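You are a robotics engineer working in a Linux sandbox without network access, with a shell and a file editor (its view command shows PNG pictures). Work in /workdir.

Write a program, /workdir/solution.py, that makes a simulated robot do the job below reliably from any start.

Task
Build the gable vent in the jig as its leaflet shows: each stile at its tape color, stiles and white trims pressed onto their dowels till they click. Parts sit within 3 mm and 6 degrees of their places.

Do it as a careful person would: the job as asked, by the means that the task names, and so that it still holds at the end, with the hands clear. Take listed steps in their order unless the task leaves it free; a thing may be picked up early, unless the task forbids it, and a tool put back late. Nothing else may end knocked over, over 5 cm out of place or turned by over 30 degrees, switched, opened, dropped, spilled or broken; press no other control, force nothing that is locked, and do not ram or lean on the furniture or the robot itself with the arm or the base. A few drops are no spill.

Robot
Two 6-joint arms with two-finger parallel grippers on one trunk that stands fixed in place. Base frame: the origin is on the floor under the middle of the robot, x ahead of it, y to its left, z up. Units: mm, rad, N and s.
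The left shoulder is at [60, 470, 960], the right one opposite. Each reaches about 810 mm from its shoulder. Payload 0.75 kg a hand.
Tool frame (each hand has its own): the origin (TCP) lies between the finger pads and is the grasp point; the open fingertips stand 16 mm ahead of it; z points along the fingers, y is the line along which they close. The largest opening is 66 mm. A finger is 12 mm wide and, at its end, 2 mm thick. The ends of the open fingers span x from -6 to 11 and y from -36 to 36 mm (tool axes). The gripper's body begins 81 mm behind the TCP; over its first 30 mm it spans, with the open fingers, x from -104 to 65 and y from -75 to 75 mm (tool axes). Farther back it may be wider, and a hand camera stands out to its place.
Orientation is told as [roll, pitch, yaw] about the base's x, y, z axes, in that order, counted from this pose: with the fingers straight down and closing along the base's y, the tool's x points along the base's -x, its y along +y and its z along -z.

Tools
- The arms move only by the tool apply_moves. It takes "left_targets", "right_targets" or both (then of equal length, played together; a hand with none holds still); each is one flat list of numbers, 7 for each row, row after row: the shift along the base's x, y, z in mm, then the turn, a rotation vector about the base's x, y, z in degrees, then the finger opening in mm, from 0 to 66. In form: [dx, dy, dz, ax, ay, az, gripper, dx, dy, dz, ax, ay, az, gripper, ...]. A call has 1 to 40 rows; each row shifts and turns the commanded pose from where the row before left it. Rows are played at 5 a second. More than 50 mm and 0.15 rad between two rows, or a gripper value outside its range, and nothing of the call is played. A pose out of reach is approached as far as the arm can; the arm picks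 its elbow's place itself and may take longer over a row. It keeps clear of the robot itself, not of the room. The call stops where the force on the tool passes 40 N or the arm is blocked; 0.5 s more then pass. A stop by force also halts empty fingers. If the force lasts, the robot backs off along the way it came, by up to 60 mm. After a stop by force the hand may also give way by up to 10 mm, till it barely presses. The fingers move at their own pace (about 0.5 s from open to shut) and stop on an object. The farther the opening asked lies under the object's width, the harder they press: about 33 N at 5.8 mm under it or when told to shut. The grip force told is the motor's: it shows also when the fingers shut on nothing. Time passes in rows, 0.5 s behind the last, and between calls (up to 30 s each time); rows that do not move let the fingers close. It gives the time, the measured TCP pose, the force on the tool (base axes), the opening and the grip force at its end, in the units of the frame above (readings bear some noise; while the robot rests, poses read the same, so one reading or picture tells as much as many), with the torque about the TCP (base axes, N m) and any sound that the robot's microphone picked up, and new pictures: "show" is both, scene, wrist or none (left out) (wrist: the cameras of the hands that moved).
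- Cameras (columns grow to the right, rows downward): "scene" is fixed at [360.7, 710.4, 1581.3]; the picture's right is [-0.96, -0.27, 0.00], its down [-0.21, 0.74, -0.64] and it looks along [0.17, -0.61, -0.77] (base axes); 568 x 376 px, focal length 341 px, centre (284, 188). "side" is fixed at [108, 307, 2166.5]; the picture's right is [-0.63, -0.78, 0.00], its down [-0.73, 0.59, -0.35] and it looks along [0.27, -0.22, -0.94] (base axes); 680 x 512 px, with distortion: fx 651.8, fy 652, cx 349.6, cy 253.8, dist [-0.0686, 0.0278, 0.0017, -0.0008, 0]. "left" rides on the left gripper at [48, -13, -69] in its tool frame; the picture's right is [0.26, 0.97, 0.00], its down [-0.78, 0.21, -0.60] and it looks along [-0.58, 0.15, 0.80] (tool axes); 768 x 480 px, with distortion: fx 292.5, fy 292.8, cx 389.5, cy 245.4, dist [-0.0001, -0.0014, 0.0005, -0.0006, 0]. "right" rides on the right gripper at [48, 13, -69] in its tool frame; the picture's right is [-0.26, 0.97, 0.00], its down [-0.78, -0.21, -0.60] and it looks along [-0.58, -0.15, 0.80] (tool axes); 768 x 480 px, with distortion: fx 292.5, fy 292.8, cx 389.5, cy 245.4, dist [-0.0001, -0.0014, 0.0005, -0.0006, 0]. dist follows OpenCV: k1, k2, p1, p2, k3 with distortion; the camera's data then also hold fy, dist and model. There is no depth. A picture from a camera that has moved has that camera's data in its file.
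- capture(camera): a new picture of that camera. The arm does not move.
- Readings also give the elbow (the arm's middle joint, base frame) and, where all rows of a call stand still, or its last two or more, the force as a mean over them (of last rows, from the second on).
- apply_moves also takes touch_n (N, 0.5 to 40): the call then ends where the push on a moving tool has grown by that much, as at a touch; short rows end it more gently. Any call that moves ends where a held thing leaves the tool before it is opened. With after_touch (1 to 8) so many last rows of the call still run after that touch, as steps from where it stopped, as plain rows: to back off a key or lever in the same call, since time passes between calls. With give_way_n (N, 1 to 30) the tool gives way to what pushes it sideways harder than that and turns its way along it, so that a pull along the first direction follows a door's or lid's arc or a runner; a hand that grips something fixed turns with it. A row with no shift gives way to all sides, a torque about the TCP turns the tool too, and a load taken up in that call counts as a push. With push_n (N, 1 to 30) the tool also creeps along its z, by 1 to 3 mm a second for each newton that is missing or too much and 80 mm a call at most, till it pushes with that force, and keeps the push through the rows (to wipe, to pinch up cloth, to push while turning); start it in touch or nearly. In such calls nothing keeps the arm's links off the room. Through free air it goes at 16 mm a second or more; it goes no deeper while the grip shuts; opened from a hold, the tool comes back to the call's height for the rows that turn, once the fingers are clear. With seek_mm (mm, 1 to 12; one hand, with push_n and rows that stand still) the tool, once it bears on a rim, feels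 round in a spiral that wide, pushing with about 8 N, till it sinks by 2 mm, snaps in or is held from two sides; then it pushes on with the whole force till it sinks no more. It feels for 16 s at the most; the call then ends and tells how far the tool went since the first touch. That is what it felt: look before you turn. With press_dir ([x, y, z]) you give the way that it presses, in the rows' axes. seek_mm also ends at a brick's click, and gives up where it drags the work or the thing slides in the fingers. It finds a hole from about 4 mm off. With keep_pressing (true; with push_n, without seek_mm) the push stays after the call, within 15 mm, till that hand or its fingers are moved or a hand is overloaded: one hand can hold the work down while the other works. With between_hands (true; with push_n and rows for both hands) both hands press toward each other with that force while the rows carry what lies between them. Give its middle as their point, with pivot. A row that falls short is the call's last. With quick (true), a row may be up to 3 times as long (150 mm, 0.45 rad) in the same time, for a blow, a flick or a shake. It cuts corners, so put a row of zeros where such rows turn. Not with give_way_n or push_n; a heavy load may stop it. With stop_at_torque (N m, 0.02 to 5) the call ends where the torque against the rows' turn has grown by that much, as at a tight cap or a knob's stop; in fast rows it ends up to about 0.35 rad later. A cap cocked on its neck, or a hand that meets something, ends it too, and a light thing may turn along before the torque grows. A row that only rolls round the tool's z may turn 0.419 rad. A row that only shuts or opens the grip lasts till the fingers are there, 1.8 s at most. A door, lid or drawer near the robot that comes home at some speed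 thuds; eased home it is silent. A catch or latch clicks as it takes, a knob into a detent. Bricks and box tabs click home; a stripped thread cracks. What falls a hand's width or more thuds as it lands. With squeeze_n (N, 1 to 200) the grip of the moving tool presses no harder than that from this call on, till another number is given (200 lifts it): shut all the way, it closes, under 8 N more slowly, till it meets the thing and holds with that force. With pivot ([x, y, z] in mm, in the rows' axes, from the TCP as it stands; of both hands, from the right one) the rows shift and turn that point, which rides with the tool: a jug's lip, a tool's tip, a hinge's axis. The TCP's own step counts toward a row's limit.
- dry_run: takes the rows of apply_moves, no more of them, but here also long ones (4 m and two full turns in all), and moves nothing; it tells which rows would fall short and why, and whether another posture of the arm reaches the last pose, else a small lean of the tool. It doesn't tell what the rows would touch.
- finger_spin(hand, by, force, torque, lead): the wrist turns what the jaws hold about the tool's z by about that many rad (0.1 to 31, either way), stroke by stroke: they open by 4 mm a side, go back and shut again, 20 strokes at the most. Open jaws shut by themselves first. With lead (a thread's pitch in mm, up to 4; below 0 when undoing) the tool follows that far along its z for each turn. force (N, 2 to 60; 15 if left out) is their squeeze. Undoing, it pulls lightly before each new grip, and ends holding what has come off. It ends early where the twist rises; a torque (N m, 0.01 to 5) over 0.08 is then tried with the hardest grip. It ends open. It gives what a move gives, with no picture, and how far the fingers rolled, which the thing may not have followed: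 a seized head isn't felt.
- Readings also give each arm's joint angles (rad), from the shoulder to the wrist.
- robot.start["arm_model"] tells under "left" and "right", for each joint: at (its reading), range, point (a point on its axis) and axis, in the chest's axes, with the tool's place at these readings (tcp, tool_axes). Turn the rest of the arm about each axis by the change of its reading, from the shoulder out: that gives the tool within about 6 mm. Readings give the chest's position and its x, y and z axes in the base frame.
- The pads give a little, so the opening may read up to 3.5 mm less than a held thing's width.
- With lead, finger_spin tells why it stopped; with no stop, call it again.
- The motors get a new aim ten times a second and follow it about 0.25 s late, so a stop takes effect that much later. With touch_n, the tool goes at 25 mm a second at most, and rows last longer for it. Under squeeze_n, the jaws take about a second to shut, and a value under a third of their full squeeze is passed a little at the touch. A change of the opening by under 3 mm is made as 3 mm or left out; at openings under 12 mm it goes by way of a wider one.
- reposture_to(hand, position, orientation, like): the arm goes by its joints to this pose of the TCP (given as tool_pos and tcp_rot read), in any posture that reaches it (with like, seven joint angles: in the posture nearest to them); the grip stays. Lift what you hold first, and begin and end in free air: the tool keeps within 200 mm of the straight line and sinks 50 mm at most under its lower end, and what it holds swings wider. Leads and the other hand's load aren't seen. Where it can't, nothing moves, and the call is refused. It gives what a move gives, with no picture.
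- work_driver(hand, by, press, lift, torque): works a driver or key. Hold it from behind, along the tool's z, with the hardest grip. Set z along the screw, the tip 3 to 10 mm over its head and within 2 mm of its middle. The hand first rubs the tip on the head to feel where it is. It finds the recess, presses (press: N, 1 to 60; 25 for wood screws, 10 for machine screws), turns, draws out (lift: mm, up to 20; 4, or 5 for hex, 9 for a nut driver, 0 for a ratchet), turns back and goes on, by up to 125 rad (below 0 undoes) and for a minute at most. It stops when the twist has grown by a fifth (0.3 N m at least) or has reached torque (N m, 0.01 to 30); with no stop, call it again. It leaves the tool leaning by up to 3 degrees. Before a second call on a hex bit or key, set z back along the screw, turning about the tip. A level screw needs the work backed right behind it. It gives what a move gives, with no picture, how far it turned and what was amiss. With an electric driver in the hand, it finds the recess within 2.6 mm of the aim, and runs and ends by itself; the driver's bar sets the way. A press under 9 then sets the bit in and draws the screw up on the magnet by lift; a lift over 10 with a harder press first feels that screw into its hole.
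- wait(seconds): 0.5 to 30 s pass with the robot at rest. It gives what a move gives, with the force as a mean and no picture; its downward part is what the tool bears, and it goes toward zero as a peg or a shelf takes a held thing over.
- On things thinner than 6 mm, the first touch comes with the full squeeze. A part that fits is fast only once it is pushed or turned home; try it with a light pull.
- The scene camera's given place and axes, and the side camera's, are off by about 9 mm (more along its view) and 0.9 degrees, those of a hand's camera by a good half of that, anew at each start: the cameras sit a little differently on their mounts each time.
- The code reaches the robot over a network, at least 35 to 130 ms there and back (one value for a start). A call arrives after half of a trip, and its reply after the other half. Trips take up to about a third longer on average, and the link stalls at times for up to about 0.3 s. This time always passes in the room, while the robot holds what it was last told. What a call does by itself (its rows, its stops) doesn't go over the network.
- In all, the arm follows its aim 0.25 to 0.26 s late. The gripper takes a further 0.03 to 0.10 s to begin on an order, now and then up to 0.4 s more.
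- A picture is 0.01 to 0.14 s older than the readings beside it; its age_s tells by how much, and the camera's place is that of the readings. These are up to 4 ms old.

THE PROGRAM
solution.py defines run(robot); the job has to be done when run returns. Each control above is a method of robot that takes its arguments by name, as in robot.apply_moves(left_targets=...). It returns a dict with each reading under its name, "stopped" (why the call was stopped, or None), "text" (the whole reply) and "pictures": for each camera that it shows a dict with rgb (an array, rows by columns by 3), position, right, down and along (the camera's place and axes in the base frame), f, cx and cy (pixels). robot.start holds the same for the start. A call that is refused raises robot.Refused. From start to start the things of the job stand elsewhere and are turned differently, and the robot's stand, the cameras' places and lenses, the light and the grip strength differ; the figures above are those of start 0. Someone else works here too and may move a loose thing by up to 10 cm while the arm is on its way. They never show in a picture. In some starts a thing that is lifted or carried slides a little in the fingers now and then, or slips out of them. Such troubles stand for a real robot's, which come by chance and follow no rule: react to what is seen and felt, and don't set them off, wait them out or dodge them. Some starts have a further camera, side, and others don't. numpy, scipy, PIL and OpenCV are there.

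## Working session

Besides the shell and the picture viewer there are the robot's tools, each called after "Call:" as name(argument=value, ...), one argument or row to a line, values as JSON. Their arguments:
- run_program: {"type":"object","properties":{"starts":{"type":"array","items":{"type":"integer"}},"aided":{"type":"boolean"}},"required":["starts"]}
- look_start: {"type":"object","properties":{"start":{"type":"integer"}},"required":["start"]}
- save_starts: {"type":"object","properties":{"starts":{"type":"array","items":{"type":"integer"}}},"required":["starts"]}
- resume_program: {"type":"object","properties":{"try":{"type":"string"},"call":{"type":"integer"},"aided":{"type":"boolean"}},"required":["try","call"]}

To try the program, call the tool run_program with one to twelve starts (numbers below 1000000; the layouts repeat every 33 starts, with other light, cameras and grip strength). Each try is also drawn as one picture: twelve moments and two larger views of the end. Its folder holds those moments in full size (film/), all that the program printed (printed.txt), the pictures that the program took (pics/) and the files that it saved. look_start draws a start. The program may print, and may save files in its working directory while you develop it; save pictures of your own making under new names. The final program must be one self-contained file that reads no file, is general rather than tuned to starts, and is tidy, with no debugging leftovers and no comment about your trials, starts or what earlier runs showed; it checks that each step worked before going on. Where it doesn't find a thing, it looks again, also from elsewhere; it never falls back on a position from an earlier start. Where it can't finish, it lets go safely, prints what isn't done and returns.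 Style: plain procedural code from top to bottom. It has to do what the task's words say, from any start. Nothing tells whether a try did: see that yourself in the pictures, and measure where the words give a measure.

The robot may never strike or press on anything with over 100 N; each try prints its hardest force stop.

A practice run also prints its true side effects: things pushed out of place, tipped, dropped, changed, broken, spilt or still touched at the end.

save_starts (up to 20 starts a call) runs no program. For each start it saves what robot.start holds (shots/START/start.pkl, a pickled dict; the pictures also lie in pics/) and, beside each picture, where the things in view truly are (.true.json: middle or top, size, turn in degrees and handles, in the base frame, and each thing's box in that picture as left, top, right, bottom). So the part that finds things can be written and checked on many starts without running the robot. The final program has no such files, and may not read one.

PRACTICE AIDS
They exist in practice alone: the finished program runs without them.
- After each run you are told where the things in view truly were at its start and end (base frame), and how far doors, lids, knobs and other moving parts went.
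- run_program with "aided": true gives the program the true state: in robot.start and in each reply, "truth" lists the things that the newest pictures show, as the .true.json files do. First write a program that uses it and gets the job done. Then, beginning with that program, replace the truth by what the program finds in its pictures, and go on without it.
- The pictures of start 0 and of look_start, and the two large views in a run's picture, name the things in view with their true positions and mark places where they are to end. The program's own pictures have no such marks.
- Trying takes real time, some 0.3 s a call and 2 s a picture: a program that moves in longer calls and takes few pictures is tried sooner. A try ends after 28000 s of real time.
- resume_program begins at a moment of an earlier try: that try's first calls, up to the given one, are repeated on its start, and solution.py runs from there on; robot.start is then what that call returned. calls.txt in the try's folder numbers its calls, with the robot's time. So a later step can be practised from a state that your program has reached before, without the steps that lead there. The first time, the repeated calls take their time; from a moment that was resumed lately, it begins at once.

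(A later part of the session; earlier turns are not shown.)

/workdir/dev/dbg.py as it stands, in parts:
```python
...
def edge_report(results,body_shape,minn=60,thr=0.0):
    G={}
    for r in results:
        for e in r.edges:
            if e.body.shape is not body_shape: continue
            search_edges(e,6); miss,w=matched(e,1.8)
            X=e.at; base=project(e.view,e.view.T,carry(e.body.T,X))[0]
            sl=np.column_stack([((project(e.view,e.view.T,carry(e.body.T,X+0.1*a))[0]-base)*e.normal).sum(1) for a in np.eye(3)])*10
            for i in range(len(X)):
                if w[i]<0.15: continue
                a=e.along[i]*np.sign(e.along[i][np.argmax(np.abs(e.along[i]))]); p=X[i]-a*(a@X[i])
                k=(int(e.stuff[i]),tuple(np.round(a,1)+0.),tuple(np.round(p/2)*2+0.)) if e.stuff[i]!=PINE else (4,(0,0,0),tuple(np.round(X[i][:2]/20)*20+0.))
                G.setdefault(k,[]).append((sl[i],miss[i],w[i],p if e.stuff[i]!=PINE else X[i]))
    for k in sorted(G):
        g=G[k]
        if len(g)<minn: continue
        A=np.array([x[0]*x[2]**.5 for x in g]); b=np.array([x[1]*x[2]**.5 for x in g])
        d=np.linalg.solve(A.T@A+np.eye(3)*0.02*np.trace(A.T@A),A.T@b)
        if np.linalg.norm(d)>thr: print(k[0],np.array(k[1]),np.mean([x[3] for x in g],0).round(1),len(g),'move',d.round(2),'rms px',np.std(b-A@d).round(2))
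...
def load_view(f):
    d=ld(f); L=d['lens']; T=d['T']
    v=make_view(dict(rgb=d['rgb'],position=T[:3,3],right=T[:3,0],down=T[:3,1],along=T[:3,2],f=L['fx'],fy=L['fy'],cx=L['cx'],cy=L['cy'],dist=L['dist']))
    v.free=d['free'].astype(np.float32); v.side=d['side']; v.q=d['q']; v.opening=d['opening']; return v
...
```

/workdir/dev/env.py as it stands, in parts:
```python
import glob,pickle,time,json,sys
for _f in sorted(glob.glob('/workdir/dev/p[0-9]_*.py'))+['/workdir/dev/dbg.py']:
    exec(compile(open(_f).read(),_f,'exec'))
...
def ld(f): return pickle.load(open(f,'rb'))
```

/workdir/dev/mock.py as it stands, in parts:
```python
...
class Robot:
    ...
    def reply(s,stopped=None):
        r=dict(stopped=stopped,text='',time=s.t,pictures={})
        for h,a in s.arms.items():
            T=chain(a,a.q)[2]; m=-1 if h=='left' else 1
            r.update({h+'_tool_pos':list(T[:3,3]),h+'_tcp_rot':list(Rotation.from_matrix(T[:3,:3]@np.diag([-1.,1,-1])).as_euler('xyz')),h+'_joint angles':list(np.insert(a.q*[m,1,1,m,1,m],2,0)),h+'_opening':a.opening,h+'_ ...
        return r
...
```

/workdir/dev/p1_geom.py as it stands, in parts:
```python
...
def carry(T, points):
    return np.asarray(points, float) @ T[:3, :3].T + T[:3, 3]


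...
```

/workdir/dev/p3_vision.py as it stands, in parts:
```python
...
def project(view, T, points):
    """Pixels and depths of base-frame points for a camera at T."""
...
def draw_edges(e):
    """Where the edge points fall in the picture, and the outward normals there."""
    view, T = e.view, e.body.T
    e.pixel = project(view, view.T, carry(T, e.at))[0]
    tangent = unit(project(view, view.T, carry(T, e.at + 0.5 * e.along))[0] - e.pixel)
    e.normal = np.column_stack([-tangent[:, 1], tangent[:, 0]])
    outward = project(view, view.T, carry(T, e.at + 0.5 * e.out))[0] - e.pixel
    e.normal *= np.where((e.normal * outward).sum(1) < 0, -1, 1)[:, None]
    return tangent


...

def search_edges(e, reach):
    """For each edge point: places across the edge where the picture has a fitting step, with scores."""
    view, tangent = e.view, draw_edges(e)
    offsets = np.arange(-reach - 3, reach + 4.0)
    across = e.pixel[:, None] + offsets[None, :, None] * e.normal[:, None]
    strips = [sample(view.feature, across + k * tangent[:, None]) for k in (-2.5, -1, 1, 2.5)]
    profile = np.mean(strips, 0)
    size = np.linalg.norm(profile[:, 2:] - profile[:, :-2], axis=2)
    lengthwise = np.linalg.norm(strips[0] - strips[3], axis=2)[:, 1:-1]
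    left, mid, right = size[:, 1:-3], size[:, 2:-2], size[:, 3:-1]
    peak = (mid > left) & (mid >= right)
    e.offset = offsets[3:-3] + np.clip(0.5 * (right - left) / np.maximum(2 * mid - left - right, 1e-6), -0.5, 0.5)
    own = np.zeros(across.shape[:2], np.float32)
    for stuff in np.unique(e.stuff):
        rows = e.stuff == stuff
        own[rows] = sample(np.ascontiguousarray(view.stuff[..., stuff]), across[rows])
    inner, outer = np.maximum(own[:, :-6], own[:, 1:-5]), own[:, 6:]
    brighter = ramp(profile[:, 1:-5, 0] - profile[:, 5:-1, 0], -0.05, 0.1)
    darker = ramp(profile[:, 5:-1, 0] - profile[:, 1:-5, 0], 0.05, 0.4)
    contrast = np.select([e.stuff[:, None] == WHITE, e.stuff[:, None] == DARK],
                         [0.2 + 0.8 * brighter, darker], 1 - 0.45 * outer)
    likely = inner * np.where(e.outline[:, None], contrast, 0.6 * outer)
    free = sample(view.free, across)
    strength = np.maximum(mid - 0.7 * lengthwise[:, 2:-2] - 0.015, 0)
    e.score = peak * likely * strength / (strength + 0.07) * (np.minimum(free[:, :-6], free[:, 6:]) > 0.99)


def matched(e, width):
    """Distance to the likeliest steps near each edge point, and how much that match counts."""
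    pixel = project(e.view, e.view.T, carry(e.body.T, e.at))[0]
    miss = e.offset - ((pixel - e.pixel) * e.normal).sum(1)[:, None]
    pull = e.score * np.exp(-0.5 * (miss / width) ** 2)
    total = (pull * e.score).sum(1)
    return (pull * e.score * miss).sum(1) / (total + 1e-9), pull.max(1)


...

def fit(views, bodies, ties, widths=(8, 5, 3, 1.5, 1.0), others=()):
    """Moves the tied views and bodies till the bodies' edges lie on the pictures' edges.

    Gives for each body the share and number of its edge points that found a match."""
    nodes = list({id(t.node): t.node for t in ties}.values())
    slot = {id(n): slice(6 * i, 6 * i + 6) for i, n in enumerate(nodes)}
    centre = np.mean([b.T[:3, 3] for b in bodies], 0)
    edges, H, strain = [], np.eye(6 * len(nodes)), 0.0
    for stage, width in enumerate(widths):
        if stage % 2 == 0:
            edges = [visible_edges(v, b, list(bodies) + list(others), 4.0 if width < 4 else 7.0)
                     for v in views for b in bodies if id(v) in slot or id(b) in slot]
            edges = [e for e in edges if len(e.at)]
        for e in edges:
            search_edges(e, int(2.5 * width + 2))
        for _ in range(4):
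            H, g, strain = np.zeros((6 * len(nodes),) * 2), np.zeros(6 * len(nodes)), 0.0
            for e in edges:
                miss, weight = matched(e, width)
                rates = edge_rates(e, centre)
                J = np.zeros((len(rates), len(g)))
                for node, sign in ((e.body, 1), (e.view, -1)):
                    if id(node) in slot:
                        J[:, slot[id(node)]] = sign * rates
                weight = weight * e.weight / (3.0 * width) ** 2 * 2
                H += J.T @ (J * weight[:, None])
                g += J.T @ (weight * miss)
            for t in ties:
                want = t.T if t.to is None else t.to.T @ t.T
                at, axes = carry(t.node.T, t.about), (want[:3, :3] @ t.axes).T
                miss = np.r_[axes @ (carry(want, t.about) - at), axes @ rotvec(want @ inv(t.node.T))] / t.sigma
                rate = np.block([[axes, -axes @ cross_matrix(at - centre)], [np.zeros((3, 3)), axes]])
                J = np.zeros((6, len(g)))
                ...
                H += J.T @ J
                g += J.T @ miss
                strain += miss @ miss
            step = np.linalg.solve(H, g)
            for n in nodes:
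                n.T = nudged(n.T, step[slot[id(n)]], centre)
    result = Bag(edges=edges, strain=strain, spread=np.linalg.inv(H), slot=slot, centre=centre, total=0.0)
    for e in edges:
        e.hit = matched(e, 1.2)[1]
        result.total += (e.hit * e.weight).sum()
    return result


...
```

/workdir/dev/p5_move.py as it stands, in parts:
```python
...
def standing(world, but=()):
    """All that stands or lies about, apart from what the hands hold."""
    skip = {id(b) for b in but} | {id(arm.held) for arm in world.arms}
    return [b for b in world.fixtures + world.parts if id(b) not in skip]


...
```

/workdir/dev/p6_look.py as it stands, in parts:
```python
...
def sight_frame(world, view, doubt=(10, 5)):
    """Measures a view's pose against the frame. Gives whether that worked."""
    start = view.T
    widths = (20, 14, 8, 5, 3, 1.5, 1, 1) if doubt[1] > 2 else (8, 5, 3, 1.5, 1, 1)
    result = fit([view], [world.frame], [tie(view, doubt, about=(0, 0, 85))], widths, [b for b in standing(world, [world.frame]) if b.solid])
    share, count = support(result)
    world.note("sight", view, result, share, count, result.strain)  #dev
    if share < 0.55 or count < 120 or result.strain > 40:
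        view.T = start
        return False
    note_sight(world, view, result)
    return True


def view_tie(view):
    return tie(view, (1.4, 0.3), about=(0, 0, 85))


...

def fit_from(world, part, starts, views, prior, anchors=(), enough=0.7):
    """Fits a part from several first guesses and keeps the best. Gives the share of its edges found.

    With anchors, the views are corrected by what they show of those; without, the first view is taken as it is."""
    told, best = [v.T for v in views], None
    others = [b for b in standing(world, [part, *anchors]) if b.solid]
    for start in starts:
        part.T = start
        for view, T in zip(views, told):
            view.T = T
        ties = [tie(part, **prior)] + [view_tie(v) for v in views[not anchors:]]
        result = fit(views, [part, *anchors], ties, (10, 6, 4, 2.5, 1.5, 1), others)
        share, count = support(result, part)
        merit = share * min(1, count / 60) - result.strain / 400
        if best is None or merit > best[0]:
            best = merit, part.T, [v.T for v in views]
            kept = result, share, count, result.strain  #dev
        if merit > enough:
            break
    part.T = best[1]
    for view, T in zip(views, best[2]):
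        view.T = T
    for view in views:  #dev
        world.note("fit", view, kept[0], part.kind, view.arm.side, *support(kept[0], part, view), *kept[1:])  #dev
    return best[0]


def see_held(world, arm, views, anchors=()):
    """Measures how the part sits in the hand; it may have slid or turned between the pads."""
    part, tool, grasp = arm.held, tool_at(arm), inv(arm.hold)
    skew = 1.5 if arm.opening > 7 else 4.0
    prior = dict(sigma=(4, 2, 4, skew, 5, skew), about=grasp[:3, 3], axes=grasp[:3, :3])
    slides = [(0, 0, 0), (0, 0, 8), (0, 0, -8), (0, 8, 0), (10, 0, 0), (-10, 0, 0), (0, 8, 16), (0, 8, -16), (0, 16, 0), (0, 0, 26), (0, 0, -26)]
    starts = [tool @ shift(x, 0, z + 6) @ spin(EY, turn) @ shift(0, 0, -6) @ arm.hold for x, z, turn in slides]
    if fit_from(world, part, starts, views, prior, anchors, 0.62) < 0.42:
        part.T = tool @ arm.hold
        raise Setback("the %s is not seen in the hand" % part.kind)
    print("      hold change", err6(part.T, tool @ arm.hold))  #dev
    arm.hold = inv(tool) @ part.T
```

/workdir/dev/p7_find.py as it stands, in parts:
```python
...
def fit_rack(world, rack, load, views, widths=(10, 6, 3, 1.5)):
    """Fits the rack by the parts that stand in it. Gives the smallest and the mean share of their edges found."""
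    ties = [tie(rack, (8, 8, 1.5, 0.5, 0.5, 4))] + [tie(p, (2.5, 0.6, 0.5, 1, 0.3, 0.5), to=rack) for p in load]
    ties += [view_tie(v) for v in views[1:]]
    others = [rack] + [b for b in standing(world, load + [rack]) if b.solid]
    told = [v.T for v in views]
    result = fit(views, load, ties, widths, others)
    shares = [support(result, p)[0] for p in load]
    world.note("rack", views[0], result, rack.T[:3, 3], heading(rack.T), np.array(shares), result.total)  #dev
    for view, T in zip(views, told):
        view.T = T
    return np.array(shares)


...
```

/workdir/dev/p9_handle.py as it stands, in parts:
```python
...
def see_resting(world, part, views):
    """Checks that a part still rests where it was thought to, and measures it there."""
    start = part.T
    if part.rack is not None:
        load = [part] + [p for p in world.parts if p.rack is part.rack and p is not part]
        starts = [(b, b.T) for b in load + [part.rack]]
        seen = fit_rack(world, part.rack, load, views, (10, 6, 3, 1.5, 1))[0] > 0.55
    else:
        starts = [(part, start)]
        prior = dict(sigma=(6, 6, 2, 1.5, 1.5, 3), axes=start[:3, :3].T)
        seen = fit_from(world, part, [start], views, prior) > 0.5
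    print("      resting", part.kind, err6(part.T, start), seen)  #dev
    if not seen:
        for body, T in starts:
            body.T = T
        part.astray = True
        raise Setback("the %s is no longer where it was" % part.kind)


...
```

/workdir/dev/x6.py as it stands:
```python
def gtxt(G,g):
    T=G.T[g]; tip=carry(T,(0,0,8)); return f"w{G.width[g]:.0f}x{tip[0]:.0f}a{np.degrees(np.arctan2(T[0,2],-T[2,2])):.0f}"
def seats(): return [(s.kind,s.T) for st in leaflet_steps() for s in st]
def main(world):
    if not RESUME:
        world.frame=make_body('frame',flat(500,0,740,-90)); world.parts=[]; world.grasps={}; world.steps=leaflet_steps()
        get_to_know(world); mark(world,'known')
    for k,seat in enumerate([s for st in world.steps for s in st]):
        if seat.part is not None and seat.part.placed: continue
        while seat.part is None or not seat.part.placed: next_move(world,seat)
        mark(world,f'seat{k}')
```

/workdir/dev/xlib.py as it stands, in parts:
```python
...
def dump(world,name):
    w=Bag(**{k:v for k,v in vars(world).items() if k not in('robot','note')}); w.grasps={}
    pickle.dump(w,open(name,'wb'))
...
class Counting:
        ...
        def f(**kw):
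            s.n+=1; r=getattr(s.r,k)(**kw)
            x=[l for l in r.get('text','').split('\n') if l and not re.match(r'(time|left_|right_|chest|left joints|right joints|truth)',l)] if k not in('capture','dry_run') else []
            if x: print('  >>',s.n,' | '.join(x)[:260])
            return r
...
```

View /workdir/tmp/a.jpg

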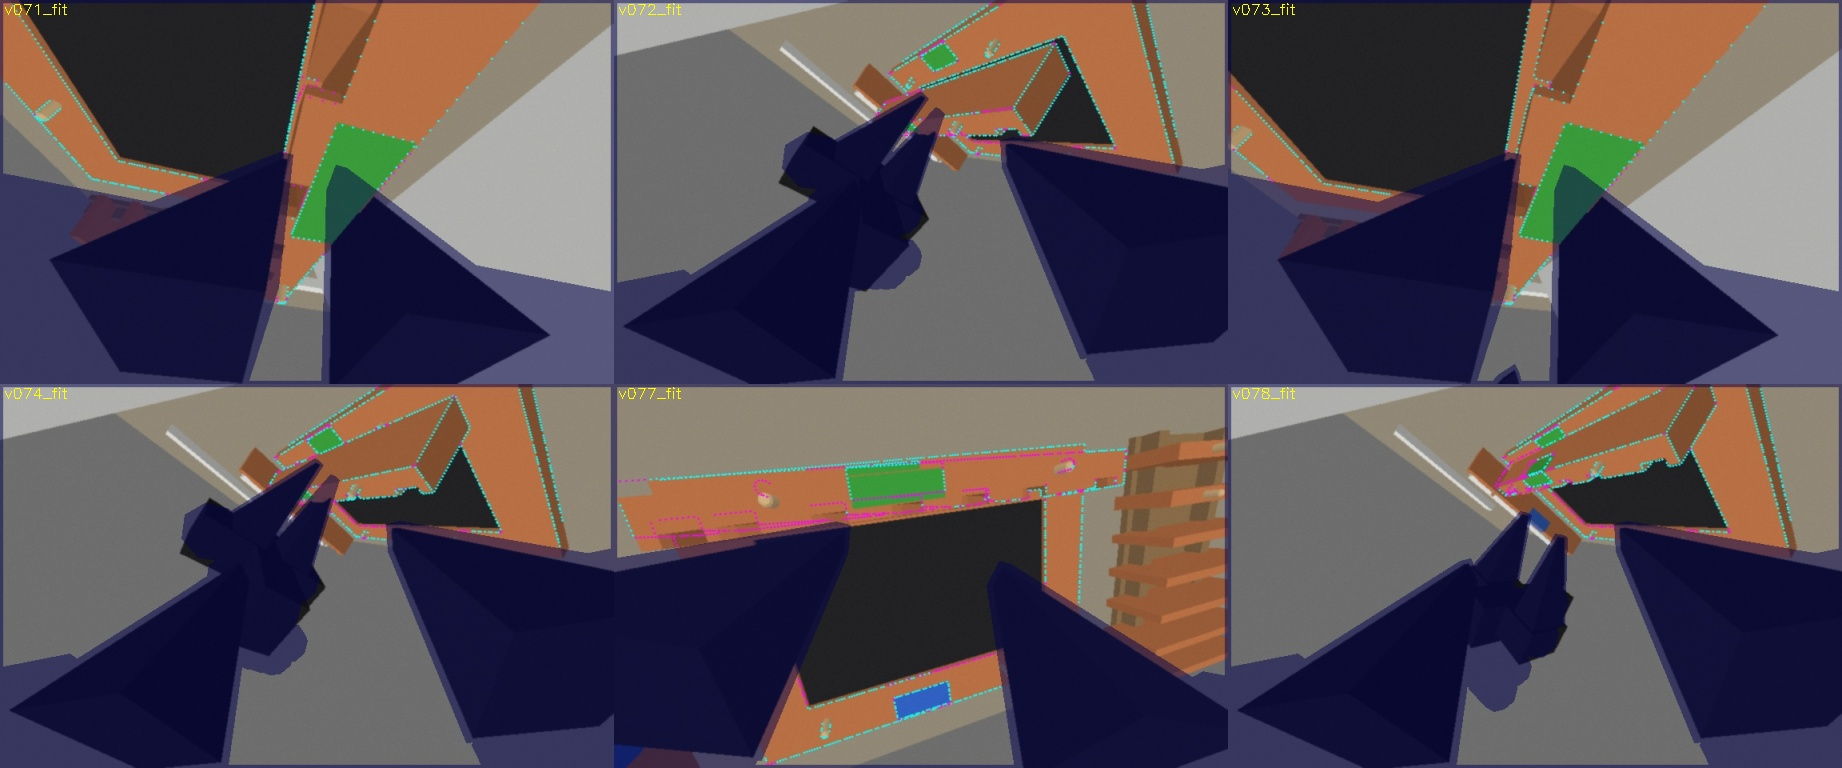

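```bash
cd /workdir; python3 - <<'E'
p='/workdir/dev/p3_vision.py'; s=open(p).read()
s=s.replace('''    e.pixel = project(view, view.T, carry(T, e.at))[0]
    tangent''','''    e.pixel, depth = project(view, view.T, carry(T, e.at))
    e.zoom = np.clip(view.fx / np.maximum(depth, 1), 0.9, 4.0)
    tangent''')
s=s.replace('''def search_edges(e, reach):
    """For each edge point: places across the edge where the picture has a fitting step, with scores."""
    view, tangent = e.view, draw_edges(e)
''','''def in_pixels(e, width):
    return np.clip(width * e.zoom, 1.0, 20.0)


def search_edges(e, width):
    """For each edge point: places across the edge where the picture has a fitting step, with scores."""
    view, tangent = e.view, draw_edges(e)
    reach = int(2.5 * in_pixels(e, width).max() + 2)
''')
s=s.replace("np.exp(-0.5 * (miss / width) ** 2)","np.exp(-0.5 * (miss / in_pixels(e, width)[:, None]) ** 2)")
s=s.replace("search_edges(e, int(2.5 * width + 2))","search_edges(e, width)")
s=s.replace("weight * e.weight / (3.0 * width) ** 2 * 2","weight * e.weight / (2.1 * in_pixels(e, width)) ** 2")
s=s.replace("e.hit = matched(e, 1.2)[1]","e.hit = matched(e, 0.7)[1]").replace("4.0 if width < 4 else 7.0","4.0 if width < 3 else 7.0")
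s=s.replace("widths=(8, 5, 3, 1.5, 1.0), others=()","widths, others=()")
s=s.replace('''    Gives for each body the share and number of its edge points that found a match."""''','''    The widths (mm) tell how far from an edge its match is sought, stage by stage."""''')
open(p,'w').write(s)
p='/workdir/dev/p6_look.py'; s=open(p).read()
s=s.replace('''    for start in starts:
        part.T = start
''','''    for start, widths in [(starts[0], FINE)] + [(start, COARSE) for start in starts]:
        part.T = start
''').replace("ties, (10, 6, 4, 2.5, 1.5, 1), others)","ties, widths, others)")
s=s.replace('''def view_tie(view):''','''FINE = (1.8, 1.2, 0.8, 0.5)
COARSE = (6, 4, 2.5, 1.5, 0.8, 0.5)


def view_tie(view):''')
s=s.replace("(20, 14, 8, 5, 3, 1.5, 1, 1) if doubt[1] > 2 else (8, 5, 3, 1.5, 1, 1)","(12, 8, 5, 3, 1.5, 1, 0.6, 0.6)")
s=s.replace("anchors=(), enough=0.7)","anchors=(), enough=0.75)").replace("anchors, 0.62) < 0.42","anchors, 0.72) < 0.42")
s=s.replace("    told, best = [v.T for v in views], None\n","    told, best = [v.T for v in views], None\n    dump_fit(world, part, starts, views, prior, anchors)  #dev\n")
open(p,'w').write(s)
p='/workdir/dev/p9_handle.py'; s=open(p).read()
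s=s.replace("load, views, (10, 6, 3, 1.5, 1))","load, views, COARSE)")
open(p,'w').write(s)
p='/workdir/dev/xlib.py'; s=open(p).read()
s+='''def dump_fit(world,part,starts,views,prior,anchors):
    B=[part,*anchors]+[b for b in standing(world,[part,*anchors]) if b.solid]
    pickle.dump(dict(bodies=[(b.kind,b.T) for b in B],anchors=len(anchors),starts=starts,prior=prior,views=[dict(rgb=cv2.imencode('.png',v.rgb)[1],T=v.T,free=np.packbits(v.free>0.5),side=v.arm.side,q=v.q,lens=v.arm.lens,opening=v.opening) for v in views]),open(f'f{world.n+1:03d}.pkl','wb'))
'''
open(p,'w').write(s)
p='/workdir/dev/dbg.py'; s=open(p).read()
s=s.replace("    d=ld(f); L=d['lens']; T=d['T']\n","    d=ld(f) if isinstance(f,str) else dict(f,rgb=cv2.imdecode(f['rgb'],1),free=np.unpackbits(f['free']).reshape(f['lens']['h'],-1)); L=d['lens']; T=d['T']\n").replace("search_edges(e,6); miss,w=matched(e,1.8)","search_edges(e,1.5); miss,w=matched(e,1.0)")
open(p,'w').write(s)
p='/workdir/dev/mock.py'; s=open(p).read()
s=s.replace("        r=dict(stopped=stopped,text='',","        r=dict(stopped=stopped,text='heard: snap' if any(a.opening<1 for a in s.arms.values()) else '',")
open(p,'w').write(s)
E
dev/mk.sh dev/xlib.py dev/x6.py; python3 dev/mock.py 7 a 2>&1 | tail -22|cut -c1-150; sed -n '/MARK known/,$p' tmp/mock7/log.txt | grep -v " fit " | cut -c1-150 | tail -12;  python3 tmp/t25.py runs/017_start{33,36}
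```

```text
MOCK seated green stile [ 0.2 -1.1  1.1] 0.2
MOCK seated blue stile [-0.2 -0.1 -1.6] 0.2
MOCK seated end board [ 0.2 -0.4  3.5] 2.8
MOCK seated end board [-0.1  0.6  2.6] 0.1
MOCK seated slat [ 1.  -2.1  1.2] 0.2
MOCK seated slat [0.7 0.1 2.9] 0.4
MOCK seated slat [0.4 0.1 9.1] 0.9
MOCK seated slat [0.1 1.1 3. ] 0.7
MOCK seated slat [ 0.6 -0.5 38.9] 0.3
MOCK seated long trim [-0.9  1.5  0.3] 0.3
MOCK seated long trim [-0.7 -1.1 -0.1] 0.2
MOCK seated short trim [1.  0.8 1.6] 0.2
MOCK seated short trim [ 0.5  0.6 -1.8] 0.6
mock done: calls 707 pics 193 sim 1055 cpu 120
      sink [ 1.2 -0.7  2.1  1.2 -0.7  2.3] force [0. 0. 0.]
      sink [ 0.7  0.3 -1.9  0.7  0.8 -2. ] force [0. 0. 0.]
      seated at [-0.1  0.1 -0.1 -0.1  0.  -0.1]
  >> 700 heard: snap
  >> 701 heard: snap
  >> 702 heard: snap
  >> 703 heard: snap
  >> 704 heard: snap
      press 5.0 [0. 0. 0.] [430.5 156.4 804.2]
  >> 705 heard: snap
      seated at [ 0.  -0.1 -0.   0.  -0.2 -0. ]
MARK seat12 709
_start33 True 17 s ra 2/0 bl 0/0 gr 1/0 lo 2/-0 lo 2/0 sh 2/0 sh 1/-0
_start36 True 16 s ra 2/-0 bl 0/0 gr 0/-0 lo 1/-0 lo 0/-0 sh 3/0 sh 4/-1
```

```bash
cd /workdir; ls dev runs | head -80; wc -l dev/p*.py dev/x*.py; cat dev/mk.sh
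```

```text
dev:
dbg.py
env.py
exp1.py
exp2.py
exp3.py
exp4.py
exp5.py
explib.py
kin.py
layouts.py
meas.py
mk.sh
mock.py
mont.py
p1_geom.py
p2_shapes.py
p3_vision.py
p4_arm.py
p5_move.py
p6_look.py
p7_find.py
p8_plan.py
p9_handle.py
x1.py
x2.py
x3.py
x4.py
x5.py
x6.py
xlib.py

runs:
002_start1
004_start0
005_start7
006_start7
007_start12
007_start16
007_start2
008_start12
008_start2
009_start7
010_start7
011_start7
012_start7
013_start7
014_start7
015_start7
016_start7
017_start33
017_start36
017_start42
017_start43
017_start46
017_start52
017_start63
017_start65
    66 dev/p1_geom.py
   162 dev/p2_shapes.py
   226 dev/p3_vision.py
   138 dev/p4_arm.py
   274 dev/p5_move.py
   191 dev/p6_look.py
   333 dev/p7_find.py
   229 dev/p8_plan.py
   358 dev/p9_handle.py
    32 dev/x1.py
    17 dev/x2.py
    26 dev/x3.py
     9 dev/x4.py
    15 dev/x5.py
    11 dev/x6.py
    73 dev/xlib.py
  2160 total
#!/bin/bash
# usage: mk.sh files...  -> solution.py from the parts plus the given development files
cd /workdir; cat dev/p[0-9]_*.py "$@" > solution.py; python3 -c "import ast;ast.parse(open('solution.py').read())"
```

```bash
cd /workdir; cat dev/p1_geom.py dev/p2_shapes.py
```

```text
from types import SimpleNamespace as Bag

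import cv2
import numpy as np
from scipy.optimize import least_squares
from scipy.spatial import ConvexHull
from scipy.spatial.transform import Rotation

# ---------------------------------------------------------------- poses (4 x 4, mm)

EX, EY, EZ = np.eye(3)


def unit(v):
    v = np.asarray(v, float)
    return v / np.maximum(np.linalg.norm(v, axis=-1, keepdims=True), 1e-12)


def pose(R=None, p=(0, 0, 0)):
    T = np.eye(4)
    if R is not None:
        T[:3, :3] = R
    T[:3, 3] = p
    return T


def shift(x, y=None, z=None):
    return pose(None, x if y is None else (x, y, z))


def spin(axis, degrees):
    return pose(cv2.Rodrigues(unit(axis) * np.radians(degrees))[0])


def inv(T):
    return pose(T[:3, :3].T, -T[:3, :3].T @ T[:3, 3])


def carry(T, points):
    return np.asarray(points, float) @ T[:3, :3].T + T[:3, 3]


def rotvec(R):
    return Rotation.from_matrix(R[:3, :3]).as_rotvec()


def nudged(T, step, about):
    """T turned by step[3:] (rad) about a point and shifted by step[:3]."""
    R = cv2.Rodrigues(np.asarray(step[3:], float))[0]
    return pose(R, about - R @ about + step[:3]) @ T


def gap(A, B, at=(0, 0, 0)):
    """Distance (mm) at a point of the body and angle (degrees) between two poses."""
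    return (np.linalg.norm(carry(A, at) - carry(B, at)),
            np.degrees(np.linalg.norm(rotvec(A[:3, :3] @ B[:3, :3].T))))


def heading(T):
    return np.degrees(np.arctan2(T[1, 0], T[0, 0]))


def flat(x, y, z, yaw):
    return shift(x, y, z) @ spin(EZ, yaw)


# ---------------------------------------------------------------- shapes of the parts
# Each part has its origin in the middle of its underside, x along its length and z up.

WOOD, WHITE, BLUE, GREEN, PINE, DARK = range(6)
TABLE_Z = 740.0
FRAME_H = 12.0
STILE_H = 44.0
DOWEL_H = 10.0
SLAT_LEAN = 40.0
SLOT_X = (-60.0, -20.0, 20.0, 60.0, 100.0)
END_SLOT_X = 119.0
DOWEL_Y = 82.0


def box(x0, x1, y0, y1, z0, z1):
    return np.array([(x, y, z) for x in (x0, x1) for y in (y0, y1) for z in (z0, z1)], float)


def dowel(x, y, z, height=DOWEL_H):
    a = np.radians(np.arange(0, 360, 30))
    rings = ((3.0, z), (3.0, z + height - 1.2), (2.0, z + height))
    return np.array([(x + r * np.cos(t), y + r * np.sin(t), h) for r, h in rings for t in a])


def faces_of(points):
    eq = ConvexHull(points).equations
    return eq[np.unique(np.round(eq, 3) + 0.0, axis=0, return_index=True)[1]]


def inside(planes, points):
    return ((points @ planes[..., :3].transpose(0, 2, 1) + planes[:, None, :, 3]).max(2) < 0).any(0)


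def build_shape(blocks, tapes=(), hidden=(), bevel=0.0):
    """Convex blocks (points, stuff) become points along the edges that a camera can see.

    Tapes are flat patches (corners, normal, stuff); hidden blocks only hide edges."""
    solids = [faces_of(p) for p, _ in blocks] + [faces_of(p) for p in hidden]
    most = max(len(f) for f in solids)
    planes = np.array([np.vstack([f] + [f[:1]] * (most - len(f))) for f in solids])
    rows = []

    def line(a, b, n1, n2, stuff, radius):
        n = max(1, int(round(np.linalg.norm(b - a) / 2.0)))
        for t in (np.arange(n) + 0.5) / n:
            rows.append(np.r_[a + t * (b - a), unit(b - a), n1, n2, stuff, radius])

    for (points, stuff), faces in zip(blocks, solids):
        on = np.abs(points @ faces[:, :3].T + faces[:, 3]) < 1e-2
        for i in range(len(faces)):
            for j in range(i):
                ends = points[on[:, i] & on[:, j]]
                if len(ends) == 2:
                    line(*ends, faces[i, :3], faces[j, :3], stuff, 0.0 if stuff == PINE else bevel)
    r = np.array(rows)
    n1, n2 = r[:, 6:9], r[:, 9:12]
    bend = (n1 * n2).sum(1, keepdims=True)
    off1, off2 = unit(n2 - bend * n1), unit(n1 - bend * n2)
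    buried = np.zeros(len(r), bool)
    for n, off in ((n1, off1), (n2, off2)):
        buried |= inside(planes, r[:, :3] + 0.1 * n - 0.3 * off)
    rows = list(r[~buried])
    for corners, normal, stuff in tapes:
        corners = np.array(corners, float)
        for a, b in zip(corners, np.roll(corners, -1, 0)):
            out = unit(np.cross(b - a, normal))
            out *= np.sign(out @ (a - corners.mean(0)))
            line(a + 0.1 * normal, b + 0.1 * normal, normal, out, stuff, 0.0)
    r = np.array(rows)
    corners = np.vstack([p for p, stuff in blocks if stuff != PINE])
    return Bag(planes=planes, at=r[:, :3], along=r[:, 3:6], n1=r[:, 6:9], n2=r[:, 9:12],
               stuff=r[:, 12].astype(int), bevel=r[:, 13], lo=corners.min(0), hi=corners.max(0),
               material=blocks[0][1], blocks=[p for p, stuff in blocks if stuff != PINE],
               boxes=[(corners.min(0), corners.max(0))] + [(p.min(0), p.max(0)) for p, stuff in blocks if stuff == PINE])


def patch(x0, x1, y0, y1, z):
    return [(x0, y0, z), (x1, y0, z), (x1, y1, z), (x0, y1, z)]


def frame_shape():
    blocks = [(box(-150, 150, *y, 0, FRAME_H), WOOD) for y in ((-105, -66), (66, 105))]
    blocks += [(box(*x, -66, 66, 0, FRAME_H), WOOD) for x in ((-150, -110), (110, 150))]
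    blocks += [(dowel(x, y, FRAME_H, 14.0), PINE) for x in (-100, 60) for y in (-DOWEL_Y, DOWEL_Y)]
    hidden = [box(-110.2, 110.2, -66.2, 66.2, 0, FRAME_H - 6)]
    for sx in (-1, 1):
        for sy in (-1, 1):
            hidden.append(box(sx * 110, sx * 167, sy * 104.9, sy * 122, -1, 10))
            hidden.append(box(sx * 149.9, sx * 167, sy * 68, sy * 122, -1, 10))
    tapes = [(patch(-45, 5, s * 80, s * 103, FRAME_H), EZ, c) for s, c in ((-1, BLUE), (1, GREEN))]
    return build_shape(blocks, tapes, hidden, bevel=0.8)


def stile_shape(colour):
    """The slots face +y on the blue stile and -y on the green one."""
    s = 1 if colour == BLUE else -1
    slope = np.tan(np.radians(SLAT_LEAN))
    walls = [[(-135, 0), (-135, 44)]]
    for x, half, lean, flare in ([(-END_SLOT_X, 6.5, 0, 2.0)] + [(x, 5.85, slope, 2.6) for x in SLOT_X]
                                 + [(END_SLOT_X, 6.5, 0, 2.0)]):
        for side in (-1, 1):
            foot = x + side * half
            walls.append([(foot, 0), (foot - 40 * lean, 40), (foot - 44 * lean + side * flare, 44)])
    walls.append([(135, 0), (135, 44)])
    blocks = [(box(-135, 135, -11 * s, 5 * s, 0, STILE_H), WOOD)]
    for left, right in zip(walls[::2], walls[1::2]):
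        blocks.append((np.array([(x, y * s, z) for x, z in left + right for y in (5, 11)], float), WOOD))
    blocks += [(dowel(x, -3 * s, STILE_H), PINE) for x in (-80, 80)]
    side = [(x, -11 * s, z) for x, z in ((-45, 21), (5, 21), (5, 43), (-45, 43))]
    tapes = [(patch(-45, 5, -10.5 * s, 4.5 * s, STILE_H), EZ, colour), (side, -s * EY, colour)]
    return build_shape(blocks, tapes)


def plain_shape(length, width, height, stuff, dowels=()):
    blocks = [(box(-length / 2, length / 2, -width / 2, width / 2, 0, height), stuff)]
    return build_shape(blocks + [(dowel(x, 0, height), PINE) for x in dowels], bevel=0.8)


def rack_shape():
    blocks = [(box(-55, 55, -125, 125, 0, 6), WOOD)]
    for x in (-42, 42):
        blocks += [(box(x - 6, x + 6, max(y - 12, -125), min(y + 12, 125), 6, 20), WOOD) for y in range(-119, 120, 34)]
    return build_shape(blocks)


def leaflet_shape():
    """The printed sheet leans back; its origin is the middle of its lower edge."""
    shape = build_shape([(np.array([(x, y + d, z) for x in (-210, 210) for y, z in ((0, 2), (151, 264)) for d in (0, 3)]), WHITE)])
    shape.boxes = [(np.array([-210, 0.57 * z, 0]), np.array([210, 195, z + 38])) for z in range(0, 230, 38)]
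    return shape


SHAPES = {
    "rack": rack_shape(),
    "leaflet": leaflet_shape(),
    "frame": frame_shape(),
    "blue stile": stile_shape(BLUE),
    "green stile": stile_shape(GREEN),
    "end board": plain_shape(147, 12, 44, WOOD, (-35, 35)),
    "slat": plain_shape(146, 8, 49, WOOD),
    "long trim": plain_shape(278, 40, 18, WHITE),
    "short trim": plain_shape(122, 40, 18, WHITE),
}


def make_body(kind, T=None):
    return Bag(kind=kind, shape=SHAPES[kind], T=np.eye(4) if T is None else T.copy(), solid=True, placed=False,
               astray=False, rack=None)


def make_zone(*boxes):
    """A room to keep out of, given as (x0, x1, y0, y1, z0, z1) boxes."""
    return Bag(kind="zone", T=np.eye(4), solid=False,
               shape=Bag(boxes=[(np.array(b[::2], float), np.array(b[1::2], float)) for b in boxes]))


def corners_of(body):
    return carry(body.T, box(*np.column_stack([body.shape.lo, body.shape.hi]).ravel()))


def middle_of(body):
    return carry(body.T, (body.shape.lo + body.shape.hi) / 2)
```

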